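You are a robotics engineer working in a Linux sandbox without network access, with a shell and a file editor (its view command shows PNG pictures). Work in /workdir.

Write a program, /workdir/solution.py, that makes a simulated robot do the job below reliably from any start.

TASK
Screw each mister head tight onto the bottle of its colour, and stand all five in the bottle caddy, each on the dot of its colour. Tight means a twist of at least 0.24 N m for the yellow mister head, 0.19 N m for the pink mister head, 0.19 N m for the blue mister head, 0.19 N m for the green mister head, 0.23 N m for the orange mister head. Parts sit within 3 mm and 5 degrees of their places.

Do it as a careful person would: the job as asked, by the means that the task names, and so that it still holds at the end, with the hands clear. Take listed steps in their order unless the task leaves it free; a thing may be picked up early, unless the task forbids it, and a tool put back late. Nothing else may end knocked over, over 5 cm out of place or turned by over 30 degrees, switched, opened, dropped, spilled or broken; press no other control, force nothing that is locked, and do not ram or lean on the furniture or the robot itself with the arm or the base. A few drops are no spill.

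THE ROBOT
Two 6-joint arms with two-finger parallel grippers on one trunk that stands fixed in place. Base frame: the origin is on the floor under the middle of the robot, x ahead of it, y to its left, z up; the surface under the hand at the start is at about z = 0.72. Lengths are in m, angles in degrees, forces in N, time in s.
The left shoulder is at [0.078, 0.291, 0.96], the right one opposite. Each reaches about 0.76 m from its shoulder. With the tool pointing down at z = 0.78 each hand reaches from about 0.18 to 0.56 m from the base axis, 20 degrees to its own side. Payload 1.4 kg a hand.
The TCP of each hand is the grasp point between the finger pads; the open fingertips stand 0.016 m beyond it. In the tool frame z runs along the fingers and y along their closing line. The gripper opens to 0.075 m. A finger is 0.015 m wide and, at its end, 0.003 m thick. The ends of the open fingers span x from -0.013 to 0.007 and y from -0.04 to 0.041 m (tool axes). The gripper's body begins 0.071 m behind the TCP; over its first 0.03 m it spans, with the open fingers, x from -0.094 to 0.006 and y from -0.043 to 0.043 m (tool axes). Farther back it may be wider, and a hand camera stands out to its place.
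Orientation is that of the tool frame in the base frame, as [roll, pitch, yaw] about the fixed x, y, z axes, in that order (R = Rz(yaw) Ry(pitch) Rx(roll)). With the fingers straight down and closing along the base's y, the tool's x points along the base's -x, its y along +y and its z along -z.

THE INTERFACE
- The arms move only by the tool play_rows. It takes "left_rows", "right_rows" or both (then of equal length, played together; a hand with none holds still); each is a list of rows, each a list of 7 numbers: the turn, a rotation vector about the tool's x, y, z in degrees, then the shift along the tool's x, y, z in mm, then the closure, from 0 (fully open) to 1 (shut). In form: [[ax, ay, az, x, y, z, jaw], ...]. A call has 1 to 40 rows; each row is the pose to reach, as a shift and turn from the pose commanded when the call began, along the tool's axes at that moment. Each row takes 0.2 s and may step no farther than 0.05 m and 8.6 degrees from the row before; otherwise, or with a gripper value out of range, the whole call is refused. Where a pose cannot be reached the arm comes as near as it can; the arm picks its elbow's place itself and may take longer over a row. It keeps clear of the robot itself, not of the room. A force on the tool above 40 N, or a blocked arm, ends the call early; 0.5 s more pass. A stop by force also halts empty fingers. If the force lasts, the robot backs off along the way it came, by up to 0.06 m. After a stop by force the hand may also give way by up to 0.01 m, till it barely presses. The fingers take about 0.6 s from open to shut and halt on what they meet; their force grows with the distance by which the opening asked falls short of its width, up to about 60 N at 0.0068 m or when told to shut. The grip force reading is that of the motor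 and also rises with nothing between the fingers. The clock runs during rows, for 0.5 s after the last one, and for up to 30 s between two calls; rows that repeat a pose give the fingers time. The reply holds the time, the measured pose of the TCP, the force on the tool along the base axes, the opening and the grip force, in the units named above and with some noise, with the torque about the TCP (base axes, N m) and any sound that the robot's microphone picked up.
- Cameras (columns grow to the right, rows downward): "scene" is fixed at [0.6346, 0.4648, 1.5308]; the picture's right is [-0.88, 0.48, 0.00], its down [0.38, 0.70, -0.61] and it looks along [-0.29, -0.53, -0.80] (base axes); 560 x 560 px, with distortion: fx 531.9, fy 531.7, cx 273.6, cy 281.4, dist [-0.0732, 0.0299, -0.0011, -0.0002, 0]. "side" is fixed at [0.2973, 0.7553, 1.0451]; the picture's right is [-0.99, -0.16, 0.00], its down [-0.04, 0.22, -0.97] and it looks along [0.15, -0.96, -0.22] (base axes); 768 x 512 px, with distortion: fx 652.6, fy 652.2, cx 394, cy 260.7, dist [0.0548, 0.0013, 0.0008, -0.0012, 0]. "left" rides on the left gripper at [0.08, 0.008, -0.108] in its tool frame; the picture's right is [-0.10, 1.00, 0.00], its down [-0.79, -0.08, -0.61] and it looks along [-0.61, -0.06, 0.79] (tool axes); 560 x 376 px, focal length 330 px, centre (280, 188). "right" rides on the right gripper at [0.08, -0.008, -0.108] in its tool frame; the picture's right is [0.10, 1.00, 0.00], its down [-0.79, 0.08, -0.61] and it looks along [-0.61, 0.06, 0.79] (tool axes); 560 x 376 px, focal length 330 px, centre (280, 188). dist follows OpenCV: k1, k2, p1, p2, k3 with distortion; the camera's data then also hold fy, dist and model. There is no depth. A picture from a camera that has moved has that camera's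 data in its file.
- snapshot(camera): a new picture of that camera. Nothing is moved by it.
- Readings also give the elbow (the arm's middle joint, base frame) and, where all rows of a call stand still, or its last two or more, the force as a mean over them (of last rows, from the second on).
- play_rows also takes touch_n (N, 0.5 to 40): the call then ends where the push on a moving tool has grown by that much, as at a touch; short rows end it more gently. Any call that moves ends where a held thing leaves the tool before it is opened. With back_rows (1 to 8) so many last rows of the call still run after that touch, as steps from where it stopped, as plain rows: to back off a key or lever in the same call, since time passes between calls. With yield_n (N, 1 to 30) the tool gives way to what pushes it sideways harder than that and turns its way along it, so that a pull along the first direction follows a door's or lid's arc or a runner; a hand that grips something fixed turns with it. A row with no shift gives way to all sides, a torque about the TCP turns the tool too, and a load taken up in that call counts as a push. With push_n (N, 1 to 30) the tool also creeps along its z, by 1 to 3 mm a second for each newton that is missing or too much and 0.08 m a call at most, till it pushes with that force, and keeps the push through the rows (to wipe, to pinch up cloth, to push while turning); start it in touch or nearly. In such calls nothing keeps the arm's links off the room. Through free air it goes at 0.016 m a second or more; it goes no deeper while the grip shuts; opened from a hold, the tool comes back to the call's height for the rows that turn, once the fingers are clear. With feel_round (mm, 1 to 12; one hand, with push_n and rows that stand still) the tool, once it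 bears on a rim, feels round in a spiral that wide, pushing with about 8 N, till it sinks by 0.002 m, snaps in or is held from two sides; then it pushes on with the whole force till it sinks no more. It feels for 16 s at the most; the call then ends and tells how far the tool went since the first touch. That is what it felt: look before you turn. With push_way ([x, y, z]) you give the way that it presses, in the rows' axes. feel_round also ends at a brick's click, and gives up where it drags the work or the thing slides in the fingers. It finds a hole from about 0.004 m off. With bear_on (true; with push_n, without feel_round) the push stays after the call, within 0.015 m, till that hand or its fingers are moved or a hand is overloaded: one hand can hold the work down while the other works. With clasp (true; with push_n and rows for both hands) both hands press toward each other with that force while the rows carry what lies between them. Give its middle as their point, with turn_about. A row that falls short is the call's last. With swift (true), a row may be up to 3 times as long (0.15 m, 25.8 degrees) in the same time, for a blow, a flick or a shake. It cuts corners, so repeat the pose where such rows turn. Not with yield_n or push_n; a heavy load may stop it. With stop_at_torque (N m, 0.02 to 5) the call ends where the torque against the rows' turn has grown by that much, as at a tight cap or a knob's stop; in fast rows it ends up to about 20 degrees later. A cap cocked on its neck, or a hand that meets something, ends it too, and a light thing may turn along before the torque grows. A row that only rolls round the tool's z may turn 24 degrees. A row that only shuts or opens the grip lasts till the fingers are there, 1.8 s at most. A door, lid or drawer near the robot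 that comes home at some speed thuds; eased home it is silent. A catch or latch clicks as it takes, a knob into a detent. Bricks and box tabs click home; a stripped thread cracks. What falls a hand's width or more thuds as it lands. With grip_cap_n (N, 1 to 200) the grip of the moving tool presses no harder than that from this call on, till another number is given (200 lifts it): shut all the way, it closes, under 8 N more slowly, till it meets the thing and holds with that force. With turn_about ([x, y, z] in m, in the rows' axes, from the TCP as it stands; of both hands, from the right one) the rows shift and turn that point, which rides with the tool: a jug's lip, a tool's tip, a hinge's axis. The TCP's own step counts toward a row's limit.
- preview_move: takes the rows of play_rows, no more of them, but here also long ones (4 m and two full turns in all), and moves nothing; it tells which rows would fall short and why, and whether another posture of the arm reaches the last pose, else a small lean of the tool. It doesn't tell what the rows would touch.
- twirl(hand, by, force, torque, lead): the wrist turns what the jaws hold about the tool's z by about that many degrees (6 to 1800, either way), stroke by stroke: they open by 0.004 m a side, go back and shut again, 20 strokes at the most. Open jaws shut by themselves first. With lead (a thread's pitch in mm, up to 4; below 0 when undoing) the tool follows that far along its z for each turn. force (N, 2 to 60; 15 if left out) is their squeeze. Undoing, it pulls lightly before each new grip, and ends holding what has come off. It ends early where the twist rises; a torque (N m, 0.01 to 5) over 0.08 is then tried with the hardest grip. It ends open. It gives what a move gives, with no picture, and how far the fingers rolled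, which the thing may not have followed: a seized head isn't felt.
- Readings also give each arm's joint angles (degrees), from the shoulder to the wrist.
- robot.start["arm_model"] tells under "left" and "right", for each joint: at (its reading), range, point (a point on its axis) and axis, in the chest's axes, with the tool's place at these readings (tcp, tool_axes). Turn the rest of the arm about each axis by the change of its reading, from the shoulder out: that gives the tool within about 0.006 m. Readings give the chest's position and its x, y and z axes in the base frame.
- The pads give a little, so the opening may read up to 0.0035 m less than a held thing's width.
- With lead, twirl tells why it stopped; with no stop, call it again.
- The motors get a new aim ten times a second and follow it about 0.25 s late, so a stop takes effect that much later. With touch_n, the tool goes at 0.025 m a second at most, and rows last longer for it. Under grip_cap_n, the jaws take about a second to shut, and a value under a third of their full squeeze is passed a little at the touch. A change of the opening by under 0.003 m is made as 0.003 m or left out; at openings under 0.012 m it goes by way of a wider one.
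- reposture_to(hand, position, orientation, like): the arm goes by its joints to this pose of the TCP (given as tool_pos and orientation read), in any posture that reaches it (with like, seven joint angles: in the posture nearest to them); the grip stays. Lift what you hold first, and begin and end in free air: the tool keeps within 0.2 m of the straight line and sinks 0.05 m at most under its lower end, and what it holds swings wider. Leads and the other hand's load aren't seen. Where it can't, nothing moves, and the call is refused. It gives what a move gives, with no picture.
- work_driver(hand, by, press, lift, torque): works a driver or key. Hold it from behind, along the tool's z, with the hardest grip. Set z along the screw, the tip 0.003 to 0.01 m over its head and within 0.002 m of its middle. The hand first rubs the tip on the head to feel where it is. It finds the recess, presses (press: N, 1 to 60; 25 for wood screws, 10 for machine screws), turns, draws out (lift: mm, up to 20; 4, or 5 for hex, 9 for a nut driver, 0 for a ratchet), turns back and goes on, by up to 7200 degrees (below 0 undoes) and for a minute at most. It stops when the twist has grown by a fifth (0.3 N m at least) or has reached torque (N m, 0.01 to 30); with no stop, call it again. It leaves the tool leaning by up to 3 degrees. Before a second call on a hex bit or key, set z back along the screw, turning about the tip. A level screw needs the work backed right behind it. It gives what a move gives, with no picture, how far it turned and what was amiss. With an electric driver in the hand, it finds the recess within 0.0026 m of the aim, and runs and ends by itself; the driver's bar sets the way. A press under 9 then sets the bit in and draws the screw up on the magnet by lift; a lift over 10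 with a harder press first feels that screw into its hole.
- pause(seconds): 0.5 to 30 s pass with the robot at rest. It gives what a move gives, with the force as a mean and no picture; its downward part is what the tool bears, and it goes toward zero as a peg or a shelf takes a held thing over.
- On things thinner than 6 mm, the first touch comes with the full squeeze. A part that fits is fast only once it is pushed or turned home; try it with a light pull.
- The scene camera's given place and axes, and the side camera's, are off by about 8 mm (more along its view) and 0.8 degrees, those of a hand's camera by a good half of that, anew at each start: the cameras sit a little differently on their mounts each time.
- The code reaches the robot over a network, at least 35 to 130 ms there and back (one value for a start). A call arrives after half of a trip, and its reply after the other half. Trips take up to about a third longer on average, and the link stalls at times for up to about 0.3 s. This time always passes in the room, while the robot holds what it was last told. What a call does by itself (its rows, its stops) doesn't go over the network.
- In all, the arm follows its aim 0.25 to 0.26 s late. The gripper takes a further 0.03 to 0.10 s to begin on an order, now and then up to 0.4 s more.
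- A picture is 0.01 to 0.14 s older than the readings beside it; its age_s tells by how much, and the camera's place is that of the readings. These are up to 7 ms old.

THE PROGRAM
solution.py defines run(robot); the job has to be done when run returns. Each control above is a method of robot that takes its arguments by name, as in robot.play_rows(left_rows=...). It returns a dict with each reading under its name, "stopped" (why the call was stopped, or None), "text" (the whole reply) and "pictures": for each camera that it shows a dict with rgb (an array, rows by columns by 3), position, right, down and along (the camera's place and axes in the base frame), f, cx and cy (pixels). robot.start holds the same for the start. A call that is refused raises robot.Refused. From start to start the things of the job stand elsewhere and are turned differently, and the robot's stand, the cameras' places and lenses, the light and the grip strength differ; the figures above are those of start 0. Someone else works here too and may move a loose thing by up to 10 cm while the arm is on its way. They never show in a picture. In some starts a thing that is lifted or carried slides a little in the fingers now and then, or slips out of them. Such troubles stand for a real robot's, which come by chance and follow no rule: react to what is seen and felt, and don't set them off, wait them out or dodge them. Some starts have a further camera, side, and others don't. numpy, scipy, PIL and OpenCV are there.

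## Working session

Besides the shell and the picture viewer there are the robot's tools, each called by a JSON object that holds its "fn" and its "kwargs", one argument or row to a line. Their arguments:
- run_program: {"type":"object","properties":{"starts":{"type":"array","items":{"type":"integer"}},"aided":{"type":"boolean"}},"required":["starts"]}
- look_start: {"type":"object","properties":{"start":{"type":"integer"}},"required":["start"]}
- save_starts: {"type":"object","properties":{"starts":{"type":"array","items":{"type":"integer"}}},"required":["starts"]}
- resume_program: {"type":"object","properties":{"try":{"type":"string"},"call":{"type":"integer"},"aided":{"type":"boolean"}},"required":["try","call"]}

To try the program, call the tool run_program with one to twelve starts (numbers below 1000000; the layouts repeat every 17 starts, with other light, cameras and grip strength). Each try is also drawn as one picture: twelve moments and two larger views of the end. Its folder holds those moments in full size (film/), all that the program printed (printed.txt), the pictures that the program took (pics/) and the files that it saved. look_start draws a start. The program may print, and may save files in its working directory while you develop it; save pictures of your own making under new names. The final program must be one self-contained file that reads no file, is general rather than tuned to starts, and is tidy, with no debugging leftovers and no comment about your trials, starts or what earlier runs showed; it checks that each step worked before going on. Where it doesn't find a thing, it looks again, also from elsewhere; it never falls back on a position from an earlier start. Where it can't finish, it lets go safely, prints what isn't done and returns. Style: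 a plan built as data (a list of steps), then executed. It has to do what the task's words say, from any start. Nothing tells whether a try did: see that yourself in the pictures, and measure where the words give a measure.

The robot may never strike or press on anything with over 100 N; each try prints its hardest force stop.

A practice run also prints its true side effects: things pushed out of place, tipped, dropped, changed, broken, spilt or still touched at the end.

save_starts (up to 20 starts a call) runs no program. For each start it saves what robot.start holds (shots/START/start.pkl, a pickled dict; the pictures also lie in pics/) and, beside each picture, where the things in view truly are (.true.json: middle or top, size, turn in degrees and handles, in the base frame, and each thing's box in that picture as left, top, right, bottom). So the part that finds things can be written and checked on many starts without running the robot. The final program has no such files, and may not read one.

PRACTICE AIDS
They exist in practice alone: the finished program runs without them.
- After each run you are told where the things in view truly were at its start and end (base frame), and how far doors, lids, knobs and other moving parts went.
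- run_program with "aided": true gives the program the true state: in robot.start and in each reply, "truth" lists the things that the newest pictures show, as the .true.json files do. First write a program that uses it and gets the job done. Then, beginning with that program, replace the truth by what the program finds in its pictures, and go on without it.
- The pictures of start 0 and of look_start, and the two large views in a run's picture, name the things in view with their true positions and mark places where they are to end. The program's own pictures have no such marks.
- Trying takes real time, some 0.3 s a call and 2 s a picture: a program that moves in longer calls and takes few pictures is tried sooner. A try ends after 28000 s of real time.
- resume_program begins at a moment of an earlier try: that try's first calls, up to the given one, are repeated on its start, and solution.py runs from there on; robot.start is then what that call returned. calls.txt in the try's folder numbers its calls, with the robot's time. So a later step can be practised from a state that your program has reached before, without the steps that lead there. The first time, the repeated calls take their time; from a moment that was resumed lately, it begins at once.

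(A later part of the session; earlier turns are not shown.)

```bash
cd /workdir; ls; ls src tools runs; wc -l src/*.py; cat src/a_geometry.py src/b_shapes.py
```

```text
e1.py
e2.py
e3.py
e4.py
e5.py
e6.py
e7.py
e8.py
e9.py
out
pics
runs
shots
solution.py
src
start0
tools
runs:
002_start0
003_start0
004_start0
005_start0
006_start0
007_start0
008_start0
009_start0
010_start0
011_start0
012_start103
012_start104
012_start105
012_start106
012_start107
012_start108
012_start109
012_start110
012_start111
012_start112
013_start0

src:
a_geometry.py
b_shapes.py
c_vision.py
d_arm.py
e_world.py
f_carry.py
g_job.py

tools:
air.py
body.py
build.py
calls.py
design.py
dev.py
dog.py
ed.py
exp.py
fake.py
fake2.py
fake3.py
fitmodel.py
kin0.py
lib.py
mk.sh
mont.py
ortho.py
pba.py
see.py
sfm.py
shapefit.py
sv.py
t1.py
t2.py
t3.py
t4.py
t5.py
t6.py
t7.py
t8.py
viz.py
wrap.py
zs.py
  122 src/a_geometry.py
  181 src/b_shapes.py
  356 src/c_vision.py
  225 src/d_arm.py
  151 src/e_world.py
  154 src/f_carry.py
  213 src/g_job.py
 1402 total
"""Screws five mister heads onto their bottles and stands them on their dots in the caddy.

The hand cameras find everything by fitting small 3-D models to their pictures; the first pictures also
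calibrate the arms. Each bottle is brought to a free spot that both arms reach and gets its head there.
One hand then holds it while the other turns the head tight, and it is set on its dot by sight.
Lengths are in m (shapes in mm), angles in degrees; a pose is a 4 x 4 matrix in the base frame.
"""
import itertools
import math
from collections import Counter, namedtuple

import cv2
import numpy as np
from numpy.linalg import inv, norm
from scipy.spatial import ConvexHull
from scipy.spatial.transform import Rotation

TABLE = 0.72
TIGHT = {"yellow": 0.24, "pink": 0.19, "blue": 0.19, "green": 0.19, "orange": 0.23}


class Trouble(Exception):
    """A step did not work out."""


# ---------------------------------------------------------------- poses and kinematics

X, Y, Z = range(3)
DOWN = np.diag([-1.0, 1, -1, 1])
JOINT_MIN = np.array([-148, -88, 24, -88, 2, -118.0])
JOINT_MAX = np.array([173, 118, 175, 88, 178, 118.0])


def turn(axis, degrees):
    angle, i, j = np.radians(degrees), (axis + 1) % 3, (axis + 2) % 3
    pose = np.zeros(np.shape(angle) + (4, 4)) + np.eye(4)
    pose[..., i, i] = pose[..., j, j] = np.cos(angle)
    pose[..., j, i], pose[..., i, j] = np.sin(angle), -np.sin(angle)
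    return pose


def shift(x=0.0, y=0.0, z=0.0):
    offset = np.stack(np.broadcast_arrays(x, y, z), -1)
    pose = np.zeros(offset.shape[:-1] + (4, 4)) + np.eye(4)
    pose[..., :3, 3] = offset
    return pose


def make_pose(position, rotation):
    pose = shift(*position)
    pose[:3, :3] = rotation.as_matrix()
    return pose


def moved(pose, step):
    """The pose after a step: a shift and a rotation vector about its own origin, both in outer axes."""
    rotation = Rotation.from_rotvec(step[3:], degrees=True) * Rotation.from_matrix(pose[:3, :3])
    return make_pose(pose[:3, 3] + step[:3], rotation)


def step_between(a, b):
    """The step that `moved` needs to take pose a to pose b."""
    rotation = Rotation.from_matrix(b[..., :3, :3] @ np.swapaxes(a[..., :3, :3], -1, -2))
    return np.concatenate([b[..., :3, 3] - a[..., :3, 3], rotation.as_rotvec(degrees=True)], -1)


def apply(pose, points):
    return points @ np.swapaxes(pose[..., :3, :3], -1, -2) + pose[..., None, :3, 3]


def yaw_of(pose):
    return np.degrees(np.arctan2(pose[..., 1, 0], pose[..., 0, 0]))


def tilt_of(pose):
    return math.degrees(math.acos(np.clip(pose[2, 2], -1, 1)))


def wrap(degrees):
    return (degrees + 180) % 360 - 180


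def standing(xy, yaw=0.0, z=TABLE):
    return shift(xy[0], xy[1], z) @ turn(Z, yaw)


def pointing(heading, pitch=0.0):
    """Tool orientation: fingers down, then pitched forward toward the heading."""
    return turn(Z, heading) @ turn(Y, -np.asarray(pitch, float)) @ DOWN


def link_poses(side, joints):
    """Upper arm, forearm, wrist and tool for joint angles of shape (..., 6); side is 1 on the left."""
    q = np.moveaxis(joints, -1, 0)
    upper = shift(0.06, 0.3 * side, 0.96) @ turn(Z, -side * q[0]) @ shift(x=0.02) @ turn(Y, q[1])
    fore = upper @ shift(z=0.264) @ turn(Y, q[2] - 90)
    wrist = fore @ shift(0.245, 0, 0.06) @ turn(Y, q[3] - 90)
    hand = wrist @ shift(z=-0.074) @ turn(X, side * (q[4] - 90)) @ turn(Z, side * q[5])
    return upper, fore, wrist, hand @ DOWN @ shift(0.044, 0, 0.1663)


def solve_joints(side, tool):
    """Joint angles for tool poses; beyond its reach the arm comes out straight, which is out of range."""
    hand = tool @ shift(-0.044, 0, -0.1663) @ DOWN
    x, y, z = np.moveaxis(hand[..., :3, 3] - [0.06, 0.3 * side, 0.96], -1, 0)
    swing = np.arctan2(y, x)
    m = turn(Z, -np.degrees(swing)) @ hand
    pitch = np.arctan2(m[..., 0, 2], m[..., 2, 2])
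    out, up = np.hypot(x, y) - 0.02 + 0.074 * np.sin(pitch), z + 0.074 * np.cos(pitch)
    span, upper, fore = np.hypot(out, up), 0.264, math.hypot(0.245, 0.06)
    lift = np.arccos(np.clip((span**2 + upper**2 - fore**2) / (2 * upper * span), -1, 1))
    bend = np.arccos(np.clip((span**2 - upper**2 - fore**2) / (2 * upper * fore), -1, 1))
    shoulder, elbow = np.arctan2(out, up) - lift, bend + math.atan2(0.06, 0.245)
    lean, roll = np.arcsin(np.clip(m[..., 1, 2], -1, 1)), np.arctan2(m[..., 1, 0], m[..., 1, 1])
    return np.degrees(np.stack([-side * swing, shoulder, elbow, pitch - shoulder - elbow + np.pi,
                                np.pi / 2 - side * lean, side * roll], -1))


def joint_margin(joints):
    return np.minimum(joints - JOINT_MIN, JOINT_MAX - joints).min(-1)


# ---------------------------------------------------------------- shapes

CELL_PITCH = 0.068
CELLS = [(i * CELL_PITCH, j * CELL_PITCH / 2) for j in (1, -1) for i in (-1, 0, 1)]
CADDY_FLOOR = 0.0035
COLLAR_IN_STAND = 0.0815    # height of a head's collar over the table while it waits in its stand
COLLAR_RESTING = 0.0825     # and over the bottle's foot, before and after it is screwed down
COLLAR_TIGHT = 0.0777
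TUBE = 0.066


class Part:
    """A convex piece of a thing. Without a colour it only hides; a hollow one only has an outline."""

    def __init__(self, points_mm, colour=None, hollow=False):
        self.points, self.colour, self.hollow = np.array(points_mm, float) / 1000, colour, hollow
        self.planes = np.unique(ConvexHull(self.points).equations.round(6), axis=0)
        self.centre = self.points.mean(0)
        self.radius = norm(self.points - self.centre, axis=1).max()

    def depth(self, eye, rays):
        """How far along each unit ray from the eye the part begins."""
        depth = np.full(len(rays), np.inf)
        to_centre = self.centre - eye
        near = np.nonzero(to_centre @ to_centre - np.maximum(rays @ to_centre, 0) ** 2 < self.radius**2)[0]
        if len(near) and not self.hollow:
            slope = rays[near] @ self.planes[:, :3].T + 1e-12
            reach = -(self.planes[:, :3] @ eye + self.planes[:, 3]) / slope
            enter = np.where(slope < 0, reach, -np.inf).max(1)
            leave = np.where(slope > 0, reach, np.inf).min(1)
            depth[near] = np.where((enter < leave) & (leave > 0), enter, np.inf)
        return depth


# parts are what the cameras see; blocks (middle, half sizes, corner radius) and balls are for keeping clear.
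Shape = namedtuple("Shape", "parts blocks balls")


def lathe(profile, sides=32):
    angle = np.arange(sides) * 2 * np.pi / sides
    return np.vstack([np.c_[r * np.cos(angle), r * np.sin(angle), np.full(sides, z)] for r, z in profile])


def box(xs, ys, zs):
    return np.array(list(itertools.product(xs, ys, zs)), float)


def chain(a, b, radius, count):
    return [[*point, radius] for point in np.linspace(a, b, count)]


def make_shape(parts, blocks_mm, balls_mm):
    return Shape(parts, np.reshape(blocks_mm, (-1, 7)) / 1000, np.reshape(balls_mm, (-1, 4)) / 1000)


def bottle_shape(colour):
    """Origin in the middle of the foot."""
    parts = [Part(lathe([(25.5, 0), (26.5, 2), (26.7, 6), (28.5, 20), (29, 34.7)]), "white"),
             Part(lathe([(29, 34.7), (29, 45.7)]), colour),
             Part(lathe([(29, 45.7), (29, 48.4), (28.4, 50.3), (22, 57), (16.5, 63.6)]), "white"),
             Part(lathe([(16.6, 63.6), (14.5, 77.4)]), "white"),
             Part(lathe([(11.8, 77.4), (11.8, 91.6)]), "white")]
    balls = [[0, 0, 30, 29], [0, 0, 66, 17], [0, 0, 82, 13]]
    balls += [[*point, 8] for point in lathe([(20, 8), (21, 48)], 8)]
    return make_shape(parts, [[0, 0, 28, 29, 29, 28, 29], [0, 0, 74, 16, 16, 18, 16]], balls)


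def head_shape(colour, lift=0.0):
    """Origin on the axis, `lift` below the collar; the nozzle points along x."""
    x, z = np.array([(-20.9, 33.3), (-17.3, 45.2), (-14.7, 47.2), (0.1, 49.3), (12.8, 50.7), (34.6, 48.6),
                     (35, 35.7), (-10.4, 25.6)]).T
    shroud = [np.c_[x - bevel * np.sign(x - 5), np.full(8, y), z - bevel * np.sign(z - 40)]
              for y, bevel in ((-9.5, 0.8), (9.5, 0.8), (-8, 0), (8, 0))]
    trigger = [box(xs, (-4.8, 4.8), (z,)) for xs, z in (((15.7, 27.2), 32), ((32,), 15), ((33.4, 37.9), -1.9))]
    pieces = [(lathe([(15, 0), (15.3, 2), (15.3, 13.5), (13.7, 16.9)]), colour),
              (lathe([(10, 16.9), (10, 32)], 16), "white"),
              (np.vstack(shroud), "white"),
              (lathe([(6.1, 34.8), (6.1, 43.7), (4.6, 45.2)], 16)[:, ::-1] + [0, 0, 42.1], colour),
              (np.vstack(trigger), colour)]
    up = np.array([0, 0, 1000 * lift])
    blocks = np.array([[0, 0, 16, 15.5, 15.5, 16, 15.5], [12, 0, 40, 33.5, 9.5, 11.5, 4], [27, 0, 15, 11, 5, 17, 2]])
    balls = np.array(chain([-12, 0, 41], [38, 0, 41], 11, 6) + chain([24, 0, 26], [35, 0, 2], 6, 4)
                     + chain([0, 0, -63], [0, 0, -10], 3, 6) + [[0, 0, 10, 17]])
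    blocks[:, :3] += up
    balls[:, :3] += up
    return make_shape([Part(points + up, hue) for points, hue in pieces], blocks, balls)


def mister_shape(colour, collar):
    """A bottle with its head on."""
    bottle, head = bottle_shape(colour), head_shape(colour, collar)
    return Shape(bottle.parts[:-1] + head.parts, np.vstack([bottle.blocks, head.blocks]),
                 np.vstack([bottle.balls, head.balls]))


def caddy_shape(cells):
    """Origin under the middle, x along the long side; cells gives each colour's place."""
    arc = np.radians(np.arange(0, 91, 15))
    corner = np.c_[90.3 + 14 * np.cos(arc), 56.2 + 14 * np.sin(arc), np.ones(len(arc))]
    shell = [corner * [i, j, z] for i in (1, -1) for j in (1, -1) for z in (1, 39.3)]
    parts = [Part(lathe([(22.2, 3.8), (22.2, 3.9)]) + [1000 * x, 1000 * y, 0], colour)
             for colour, (x, y) in cells.items()]
    parts += [Part(box((x - 1.2, x + 1.2), (-67, 67), (0, 38))) for x in (-101, -34, 34, 101)]
    parts += [Part(box((-101, 101), (y - 1.2, y + 1.2), (0, 38))) for y in (-67, 0, 67)]
    parts.append(Part(np.vstack(shell), "grey", hollow=True))
    return make_shape(parts, [0, 0, 20, 104, 70, 20, 14], [])


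def finger_part():
    """The finger on the tool's +y side, with its pad at y = 0."""
    return Part(np.vstack([box((-14, 8), (-1, 4), (17,)), box((-94, 12), (-1, 26), (-62,))]))


def hand_balls(opening):
    """Balls round the hand, in the tool frame; those of the finger ends come first."""
    tips, rest = [], chain([-44, 0, -166], [-44, 0, -110], 33, 3) + chain([-10, 0, -128], [75, 0, -128], 9, 5)
    rest.append([95, 0, -128, 21])
    for x in (-78, -44, -10):
        rest += chain([x, -32, -82], [x, 32, -82], 21, 3)
    for side in (-1, 1):
        y = side * 500 * opening
        tips += [[-3, y + side * 2, 7, 10], [-6, y + side * 3, -8, 12]]
        for out, back, z, radius, count in ((6, -24, -26, 13, 2), (10, -44, -45, 14, 3), (11, -84, -61, 14, 5)):
            rest += chain([-4, y + side * out, z], [back, y + side * out, z], radius, count)
    return np.array(tips + rest) / 1000


FINGER = finger_part()
LINK_BALLS = [np.array(balls) / 1000 for balls in (chain([0, 0, 130], [0, 0, 264], 40, 3),
                                                  chain([0, 0, 50], [245, 0, 60], 42, 6),
                                                  [[45, 0, -25, 40], [60, 0, -74, 42]])]
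POST = np.array([[0, 0, 48, 10, 10, 48, 10], [0, 0, 5, 44, 44, 5, 44]]) / 1000
TRUNK = np.array([[-90, 0, 430, 250, 440, 430, 10], [0, 0, 1200, 50, 50, 400, 20]]) / 1000


def block_distance(blocks, points):
    """Distance from points (..., 3) to the nearest of some upright blocks with rounded corners."""
    over = abs(points[..., None, :] - blocks[:, :3]) - blocks[:, 3:6]
    x, y = over[..., 0] + blocks[:, 6], over[..., 1] + blocks[:, 6]
    side = np.hypot(np.maximum(x, 0), np.maximum(y, 0)) + np.minimum(np.maximum(x, y), 0) - blocks[:, 6]
    outside = np.hypot(np.maximum(side, 0), np.maximum(over[..., 2], 0))
    return (outside + np.minimum(np.maximum(side, over[..., 2]), 0)).min(-1)


def placed_balls(pose, balls):
    centres = apply(pose, balls[:, :3])
    return np.concatenate([centres, np.broadcast_to(balls[:, 3:], centres.shape[:-1] + (1,))], -1)


def ball_distance(balls, others):
    """The least gap between sets of balls (..., n, 4) and one other set (m, 4)."""
    a, b = balls[..., :3], others[:, :3]
    squares = (a**2).sum(-1)[..., None] + (b**2).sum(-1) - 2 * a @ b.T
    return (np.sqrt(np.maximum(squares, 0)) - balls[..., 3:] - others[:, 3]).min((-1, -2))


# How far a thing may be from where it is believed to be, as a step (shift and rotation vector).
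ON_TABLE = np.array([0.04, 0.04, 1e-5, 0.01, 0.01, 10])
PERCHED = np.array([0.04, 0.04, 0.001, 1.5, 1.5, 10])
IN_HAND = np.array([0.003, 0.003, 0.003, 2.5, 2.5, 2.5])


class Thing:
    """A bottle, head, mister (the two joined) or the caddy."""

    def __init__(self, kind, colour, shape, pose, slack=ON_TABLE):
        self.kind, self.colour, self.shape, self.pose, self.slack = kind, colour, shape, pose, slack
        self.holder, self.turned, self.tight = None, 0.0, False

    def __str__(self):
        return f"the {self.colour} {self.kind}" if self.colour else f"the {self.kind}"

    @property
    def xy(self):
        return self.pose[:2, 3]

    @property
    def hues(self):
        return sorted({part.colour for part in self.shape.parts} & set(TIGHT))
```

```bash
cd /workdir; cat src/c_vision.py
```

```text
# ---------------------------------------------------------------- seeing

# Hue, its tolerance and the least saturation of each colour in a white-balanced picture.
HUES = {"yellow": (52, 10, 0.42), "pink": (329, 22, 0.22), "blue": (217, 22, 0.38), "green": (117, 35, 0.34),
        "orange": (18, 9, 0.45)}
WORK_AREA = np.array([[0.18, -0.4], [0.76, 0.42]])
CALIBRATION_SLACK = np.array([0.7, 0.7, 0.7, 3, 3, 3,                 # joint offsets,
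                              0.004, 0.003, 0.005, 0.4, 0.4, 0.4,     # the camera's mount,
                              0.012, 0.004, 0.004, 0.5, 0.5, 0.1])    # the shoulder's seat
PLAY_SLACK = np.array([0.12, 0.12, 0.12, 0.15, 0.28, 0.15])           # of the joints, from picture to picture
MATCHED = 0.5

# Each point of the thing should appear on the line through its pixel that is square to its normal.
Sighting = namedtuple("Sighting", "view thing points pixels normals spread")


def ramp(value, zero, one):
    return np.clip((value - zero) / (one - zero), 0, 1)


def white_point(pictures):
    pixels = np.concatenate([rgb[::3, ::3].reshape(-1, 3) for rgb in pictures]).astype(np.float32)
    pixels = pixels[pixels.max(1) < 250]
    darkest = pixels.min(1)
    return np.median(pixels[darkest >= np.percentile(darkest, 93)], 0)


class View:
    """One picture of a hand camera, with the state of the arms when it was taken."""

    def __init__(self, arm, picture, other_arm):
        self.arm, self.rgb, self.focal = arm, picture["rgb"], picture["f"]
        self.size = np.array(self.rgb.shape[1::-1])
        self.middle = np.array([picture["cx"], picture["cy"]]) - 0.5
        self.joints = solve_joints(arm.side, camera_pose(picture) @ inv(arm.given_mount))
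        self.play, self.opening = np.zeros(6), arm.opening
        self.other_balls = other_arm.balls(other_arm.joints(), loaded=False)
        self.update()

    def update(self):
        self.tool = self.arm.pose(self.joints + self.arm.offsets + self.play)
        self.camera = self.tool @ self.arm.mount
        self.to_camera, self.eye = inv(self.camera), self.camera[:3, 3]

    def develop(self):
        """Rates each pixel for each colour."""
        self.image = cv2.GaussianBlur(self.rgb.astype(np.float32), (0, 0), 0.7) / self.arm.white
        hue, saturation, value = cv2.split(cv2.cvtColor(self.image, cv2.COLOR_RGB2HSV))
        hue -= 13 * (value - 0.6)    # shade makes the warm colours redder
        self.maps = {colour: ramp(abs(wrap(hue - middle)), 1.3 * width, 0.7 * width)
                     * ramp(saturation, least - 0.12, least + 0.12) * ramp(value, 0.12, 0.25)
                     for colour, (middle, width, least) in HUES.items()}
        self.maps["white"] = ramp(saturation, 0.4, 0.15) * ramp(value, 0.3, 0.5)
        self.maps["grey"] = ramp(saturation, 0.5, 0.25) * ramp(value, 0.7, 0.55)

    def project(self, points):
        local = apply(self.to_camera, points)
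        return local[:, :2] / np.maximum(local[:, 2:], 0.01) * self.focal + self.middle

    def rays(self, pixels):
        rays = np.c_[(pixels - self.middle) / self.focal, np.ones(len(pixels))] @ self.camera[:3, :3].T
        return rays / norm(rays, axis=1, keepdims=True)

    def on_plane(self, pixel, z):
        ray = self.rays(np.array([pixel]))[0]
        return self.eye + ray * (z - self.eye[2]) / min(ray[2], -0.05)

    def shows(self, part, pose):
        x, y, z = apply(self.to_camera @ pose, part.centre[None])[0]
        return z > 0.03 and (np.abs([x, y]) - 1.5 * part.radius < z * self.size / 2 / self.focal).all()

    def fingers(self):
        return [(FINGER, self.tool @ np.diag([1, side, 1, 1]) @ shift(y=self.opening / 2)) for side in (1, -1)]

    def paint(self, canvas, part, pose, value, corner=(0, 0)):
        pixels = np.clip(self.project(apply(pose, part.points)) - corner, -4000, 4000)
        cv2.fillConvexPoly(canvas, cv2.convexHull((pixels * 8).round().astype(np.int32)), value, shift=3)

    def open_to(self, position, others=()):
        """The pixels where neither the robot nor the other things stand in front of that position."""
        mask, distance = np.ones(self.size[::-1], np.float32), norm(position - self.eye)
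        parts = [(part, thing.pose) for thing in others for part in thing.shape.parts if not part.hollow]
        nearer = [(part, pose) for part, pose in parts
                  if self.shows(part, pose) and norm(apply(pose, part.centre[None]) - self.eye) < distance]
        for part, pose in self.fingers() + nearer:
            self.paint(mask, part, pose, 0)
        centres, radii = self.other_balls[:, :3], self.other_balls[:, 3]
        for (x, y, z), radius in zip(apply(self.to_camera, centres), radii):
            if 0.03 < z and math.hypot(x, y, z) < distance:
                pixel = np.array([x, y]) / z * self.focal + self.middle
                cv2.circle(mask, pixel.round().astype(int).tolist(), int(1.1 * radius / z * self.focal), 0, -1)
        return mask


def camera_pose(picture):
    axes = np.array([picture["right"], picture["down"], picture["along"]]).T
    return make_pose(picture["position"], Rotation.from_matrix(axes))


def cut(image, corner, size):
    """A window of the image, zero where it overhangs."""
    move = np.float32([[1, 0, -corner[0]], [0, 1, -corner[1]]])
    return cv2.warpAffine(image, move, tuple(size.tolist()), flags=cv2.INTER_NEAREST)


def match(view, shape, pose, hue, mask, reach, grain=1):
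    """Slides a drawing of the shape over the picture, by up to `reach` pixels in steps of `grain`.

    Returns the best score (0 to 1), the middle of the coloured parts and the pixel where it fits;
    the score is None where too little of them would be in view.
    """
    coloured = [part for part in shape.parts if part.colour == hue]
    point = np.mean([part.centre for part in coloured], 0)
    pixel = view.project(apply(pose, point[None]))[0]
    if not any(view.shows(part, pose) for part in coloured):
        return None, point, pixel
    drawn = np.vstack([part.points for part in shape.parts if part.colour in (hue, "white")])
    pixels = np.clip(view.project(apply(pose, drawn)), -100, view.size + 100)
    corner = pixels.min(0).astype(int) - 8
    size = pixels.max(0).astype(int) + 9 - corner
    drawing, eye_height = np.zeros(size[::-1], np.uint8), (inv(pose) @ view.camera)[2, 3]
    for part in sorted(shape.parts, key=lambda part: -abs(part.centre[2] - eye_height)):
        if part.colour in (hue, "white", None):
            view.paint(drawing, part, pose, {hue: 1, "white": 2, None: 0}[part.colour], corner)
    window, steps = cv2.dilate((drawing > 0).astype(np.uint8), np.ones((15, 15))), reach // grain
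    visible, colour, white = (cut(image, corner - steps * grain, size + 2 * steps * grain)[::grain, ::grain]
                              for image in (mask, view.maps[hue], view.maps["white"]))

    def overlap(image, stencil):
        return grain**2 * cv2.matchTemplate(image * visible, np.float32(stencil[::grain, ::grain]), cv2.TM_CCORR)

    expected, enough = overlap(1, drawing == 1), max(40, 0.4 * (drawing == 1).sum())
    score = 2 * overlap(colour, drawing == 1) / (expected + overlap(colour, window) + 1)
    score *= 0.3 + 0.7 * (overlap(white, drawing == 2) + 1) / (overlap(1, drawing == 2) + 1)
    score[expected < enough] = 0
    row, column = np.unravel_index(score.argmax(), score.shape)
    if score[row, column] < MATCHED and expected[steps, steps] < 1.5 * enough:
        return None, point, pixel
    return float(score[row, column]), point, pixel + grain * np.array([column - steps, row - steps])


def candidates(view, thing, near=None):
    """Upright poses, with their scores, in which the thing would explain a patch of its colour."""
    patches = (view.maps[thing.colour] > 0.5).astype(np.uint8)
    _, _, stats, middles = cv2.connectedComponentsWithStats(cv2.dilate(patches, np.ones((3, 3))))
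    z = TABLE + (COLLAR_IN_STAND if thing.kind == "head" else 0)
    anchor = next(part for part in thing.shape.parts if part.colour == thing.colour).centre[2]
    found = []
    for index in 1 + np.argsort(-stats[1:, cv2.CC_STAT_AREA])[:8]:
        seed = view.on_plane(middles[index], z + anchor)
        scale = view.focal / norm(seed - view.eye)
        inside = (WORK_AREA[0] < seed[:2]).all() and (seed[:2] < WORK_AREA[1]).all()
        if not inside or not 8e-5 < stats[index, cv2.CC_STAT_AREA] / scale**2 < 3e-3:
            continue
        reach = int(0.03 * scale) + 4
        white = cut(view.maps["white"], middles[index] - reach, np.full(2, 2 * reach)).mean()
        if white < 0.12 or near is not None and norm(seed[:2] - near) > 0.18:
            continue
        mask, xy = view.open_to(seed), seed[:2]
        yaws = [0] if thing.kind == "bottle" else range(0, 360, 24)
        for grain in (1 + reach // 18, 1 + reach // 40):
            tries = [(match(view, thing.shape, standing(xy, yaw, z), thing.colour, mask, reach, grain), yaw)
                     for yaw in yaws]
            (score, point, pixel), yaw = max(tries, key=lambda entry: entry[0][0] or 0)
            if (score or 0) < 0.4:
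                break
            xy = view.on_plane(pixel, z + point[2])[:2] - apply(turn(Z, yaw), point[None])[0, :2]
            yaws, reach = [0] if thing.kind == "bottle" else yaw + np.arange(-8, 9, 8), 6
        else:
            found.append((score, standing(xy, yaw, z)))
    return found


def caddy_candidate(view, hues):
    """The best fit of the caddy's grid to dots of these colours: score, pose and the cell of each colour."""
    grain = 0.004
    xs, ys = (np.arange(low, high, grain) for low, high in WORK_AREA.T)
    ground = np.stack(np.broadcast_arrays(xs[:, None], ys, TABLE + CADDY_FLOOR), -1)
    pixels = view.project(ground.reshape(-1, 3)).reshape(len(xs), len(ys), 2).astype(np.float32)
    radius = np.hypot(*np.mgrid[-8:9, -8:9]) * grain
    disc, ring = radius < 0.021, (radius > 0.025) & (radius < 0.033)
    kernel = np.float32(disc / disc.sum() - ring / ring.sum())
    dots = np.array([cv2.filter2D(cv2.remap(view.maps[hue], pixels, None, cv2.INTER_LINEAR), -1, kernel)
                     for hue in hues])
    dots = np.pad(np.sqrt(np.maximum(dots, 0)), ((0, 0), (20, 20), (20, 20)))
    best = (-1, None, None)
    for yaw in range(-180, 0, 3):
        offsets = (np.array(CELLS) @ turn(Z, yaw)[:2, :2].T / grain).round().astype(int) + 20
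        layers = np.array([dots[:, i:i + len(xs), j:j + len(ys)] for i, j in offsets])
        score = layers.max(0).mean(0)
        i, j = np.unravel_index(score.argmax(), score.shape)
        cells = {hue: CELLS[k] for hue, k in zip(hues, layers[:, :, i, j].argmax(0))}
        if score[i, j] > best[0] and len(set(cells.values())) == len(hues):
            best = (score[i, j], standing((xs[i], ys[j]), yaw), cells)
    return best


def colour_sightings(view, things, reach):
    """Where the coloured parts of the things appear, within reach pixels of where they are expected."""
    sightings = []
    for thing in things:
        mask = view.open_to(thing.pose[:3, 3], [other for other in things if other is not thing])
        for hue in thing.hues:
            score, point, pixel = match(view, thing.shape, thing.pose, hue, mask, reach, 1 + reach // 20)
            if (score or 0) > MATCHED:
                sightings.append(Sighting(view, thing, np.tile(point, (2, 1)), np.tile(pixel, (2, 1)),
                                          np.eye(2), 2.0))
    return sightings


def part_outline(view, part, pose):
    """Points every few pixels round the part's silhouette: on the part, in the picture, and the normals."""
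    world = apply(pose, part.points)
    pixels, depth = view.project(world), apply(view.to_camera, world)[:, 2]
    a = cv2.convexHull(pixels.astype(np.float32), returnPoints=False).ravel()
    b = np.roll(a, -1)
    sides = pixels[b] - pixels[a]
    lengths = norm(sides, axis=1)
    ends = np.cumsum(lengths)
    along = np.arange(2, ends[-1] if depth.min() > 0.02 else 0, 4)
    i = np.searchsorted(ends, along)
    a, b, t = a[i], b[i], (along - ends[i]) / lengths[i] + 1
    t = (t * depth[a] / (t * depth[a] + (1 - t) * depth[b]))[:, None]
    points = part.points[a] * (1 - t) + part.points[b] * t
    spots, normals = view.project(apply(pose, points)), sides[i, ::-1] * [1, -1] / lengths[i, None]
    normals *= np.sign(((spots - pixels.mean(0)) * normals).sum(1))[:, None]
    return np.c_[points, spots, normals][((spots > 4) & (spots < view.size - 5)).all(1)]


def find_edges(view, colour, pixels, normals, reach):
    """How far along each normal the colour really ends, and whether a clear edge was found."""
    offsets = np.arange(-reach - 4, reach + 4.01, 0.5)
    probes = (pixels[:, None] + normals[:, None] * offsets[:, None]).astype(np.float32)
    profile, rgb = (cv2.remap(image, probes, None, cv2.INTER_LINEAR, borderMode=cv2.BORDER_REPLICATE)
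                    for image in (view.maps[colour], view.image))
    drop = cv2.filter2D(profile, -1, np.float32([[0.2] * 5 + [0] * 3 + [-0.2] * 5]))
    contrast = norm(np.roll(rgb, -2, 1) - np.roll(rgb, 2, 1), axis=2)
    rows = np.arange(len(pixels))
    k = (drop * (1 - 0.25 * abs(offsets) / reach) * (abs(offsets) <= reach)).argmax(1)
    clear = drop[rows, k] > 0.45
    nearby = np.clip(k[:, None] + np.arange(-3, 4), 3, len(offsets) - 4)
    k = nearby[rows, contrast[rows[:, None], nearby].argmax(1)]
    before, peak, after = (contrast[rows, k + d] for d in (-1, 0, 1))
    fraction = 0.25 * (before - after) / np.minimum(before - 2 * peak + after, -1e-6)
    return offsets[k] + fraction, clear & (peak >= before) & (peak >= after)


def edge_sightings(view, things, fitted, reach):
    """Where the visible outlines of the fitted things appear; all things may hide them."""
    entries = [(part, thing.pose, thing) for thing in things for part in thing.shape.parts
               if view.shows(part, thing.pose)] + [(part, pose, None) for part, pose in view.fingers()]
    outlines = {k: part_outline(view, part, pose) for k, (part, pose, thing) in enumerate(entries)
                if thing in fitted and part.colour}
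    if not sum(map(len, outlines.values())):
        return []
    own = np.concatenate([np.full(len(outline), k) for k, outline in outlines.items()])
    points, pixels, normals = np.split(np.vstack(list(outlines.values())), [3, 5], axis=1)
    distance = np.concatenate([norm(apply(entries[k][1], outline[:, :3]) - view.eye, axis=1)
                               for k, outline in outlines.items()])
    rays = view.rays(np.vstack([pixels + side * normals for side in (-1.5, 1, 3)]))
    depths = [part.depth((inv(pose) @ view.camera)[:3, 3], rays @ pose[:3, :3]) for part, pose, _ in entries]
    towards = view.other_balls[:, :3] - view.eye
    ahead = rays @ towards.T
    hit = (ahead > 0) & ((towards**2).sum(1) - ahead**2 < view.other_balls[:, 3] ** 2)
    depths = np.array(depths + [np.where(hit, ahead, 9.0).min(1)])
    first, depth = depths.argmin(0).reshape(3, -1), depths.min(0).reshape(3, -1)
    colours = np.array([part.colour or "" for part, _, _ in entries] + [""])
    owners = np.array([id(thing) for _, _, thing in entries] + [0])
    hollow = np.array([part.hollow for part, _, _ in entries])
    usable = np.where(hollow[own], (owners[first[0]] == owners[own]) | (depth[0] > distance), first[0] == own)
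    usable &= ((colours[first[1:]] != colours[own]) & (depth[1:] > distance - 0.004)).all(0)
    for colour in np.unique(colours[own[usable]]):
        chosen = np.nonzero(usable & (colours[own] == colour))[0]
        offset, usable[chosen] = find_edges(view, colour, pixels[chosen], normals[chosen], reach)
        pixels[chosen] += normals[chosen] * offset[:, None]
    groups = [(thing, usable & (owners[own] == id(thing))) for thing in fitted]
    return [Sighting(view, thing, points[group], pixels[group], normals[group], 1.5)
            for thing, group in groups if group.sum() >= 8]


def camera_slopes(view):
    """The camera's step for a unit change of each number of its arm's calibration."""
    tools = view.arm.pose(view.joints + view.arm.offsets + view.play + 0.01 * np.eye(6))
    by_joints = step_between(view.camera, tools @ view.arm.mount).T / 0.01
    by_seat = np.eye(6)
    by_seat[:3, 3:] = np.radians(np.cross(np.eye(3), view.eye - view.arm.shoulder[:3, 3])).T
    return np.c_[by_joints, np.kron(np.eye(2), view.tool[:3, :3]), by_seat]


def adjust(sightings, believed, tolerance, calibrate):
    """One robust least-squares step on the things' poses, the views' play and, if asked, the calibration."""
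    views = list(dict.fromkeys(sighting.view for sighting in sightings))
    things = list(dict.fromkeys(sighting.thing for sighting in sightings))
    arms = list(dict.fromkeys(view.arm for view in views)) if calibrate else []
    priors = ([(view, view.play, PLAY_SLACK) for view in views]
              + [(thing, step_between(believed[thing], thing.pose), thing.slack) for thing in things]
              + [(arm, arm.calibration, CALIBRATION_SLACK) for arm in arms])
    if not priors:
        return
    owners, values, slacks = zip(*priors)
    ends = np.cumsum([len(slack) for slack in slacks])
    span = {owner: slice(end - len(slack), end) for owner, slack, end in zip(owners, slacks, ends)}
    scale = np.concatenate(slacks)
    normal, gradient = np.eye(len(scale)), np.concatenate(values) / scale
    slopes = {view: camera_slopes(view) for view in views}
    for view, thing, points, pixels, normals, spread in sightings:
        world = apply(thing.pose, points)
        local = apply(view.to_camera, world)
        error = ((view.project(world) - pixels) * normals).sum(1)
        pull = np.c_[normals, -(normals * local[:, :2]).sum(1) / local[:, 2]] * view.focal / local[:, 2:]
        pull = pull @ view.camera[:3, :3].T
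        by_camera = -np.c_[pull, np.radians(np.cross(world - view.eye, pull))] @ slopes[view]
        rows = np.zeros((len(error), len(scale)))
        rows[:, span[thing]] = np.c_[pull, np.radians(np.cross(world - thing.pose[:3, 3], pull))]
        rows[:, span[view]] = by_camera[:, :6]
        if calibrate:
            rows[:, span[view.arm]] = by_camera
        rows *= scale
        weight = 1 / (1 + (error / tolerance) ** 2) / spread**2
        normal += rows.T @ (rows * weight[:, None])
        gradient += rows.T @ (error * weight)
    step = -np.linalg.solve(normal, gradient) * scale
    for arm in arms:
        arm.calibrate(arm.calibration + step[span[arm]])
    for thing in things:
        thing.pose = moved(thing.pose, step[span[thing]])
    for view in views:
        view.play = view.play + step[span[view]]


def fit(views, things, reaches, calibrate=False):
    """Fits the things to the views, by colour first and then by outline; returns those that were seen well."""
    believed = {thing: thing.pose for thing in things}

    def settle(sightings, tolerances):
        for tolerance in tolerances:
            adjust(sightings, believed, tolerance, calibrate)
            for view in views:
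                view.update()

    for reach in reaches:
        sightings = [sighting for view in views for sighting in colour_sightings(view, things, reach)]
        settle(sightings, (reach, reach / 3, 3))
    fitted = {sighting.thing for sighting in sightings}
    for reach in (7, 5, 3, 3):
        sightings = [sighting for view in views for sighting in edge_sightings(view, things, fitted, reach)]
        settle(sightings, (reach / 2, reach / 3))
    edges = Counter()
    for view, thing, points, pixels, normals, _ in sightings:
        edges[thing] += (abs(((view.project(apply(thing.pose, points)) - pixels) * normals).sum(1)) < 1.2).sum()
    seen = {thing for thing in fitted if edges[thing] >= 20}
    for thing in set(things) - seen:
        thing.pose = believed[thing]
    return seen
```

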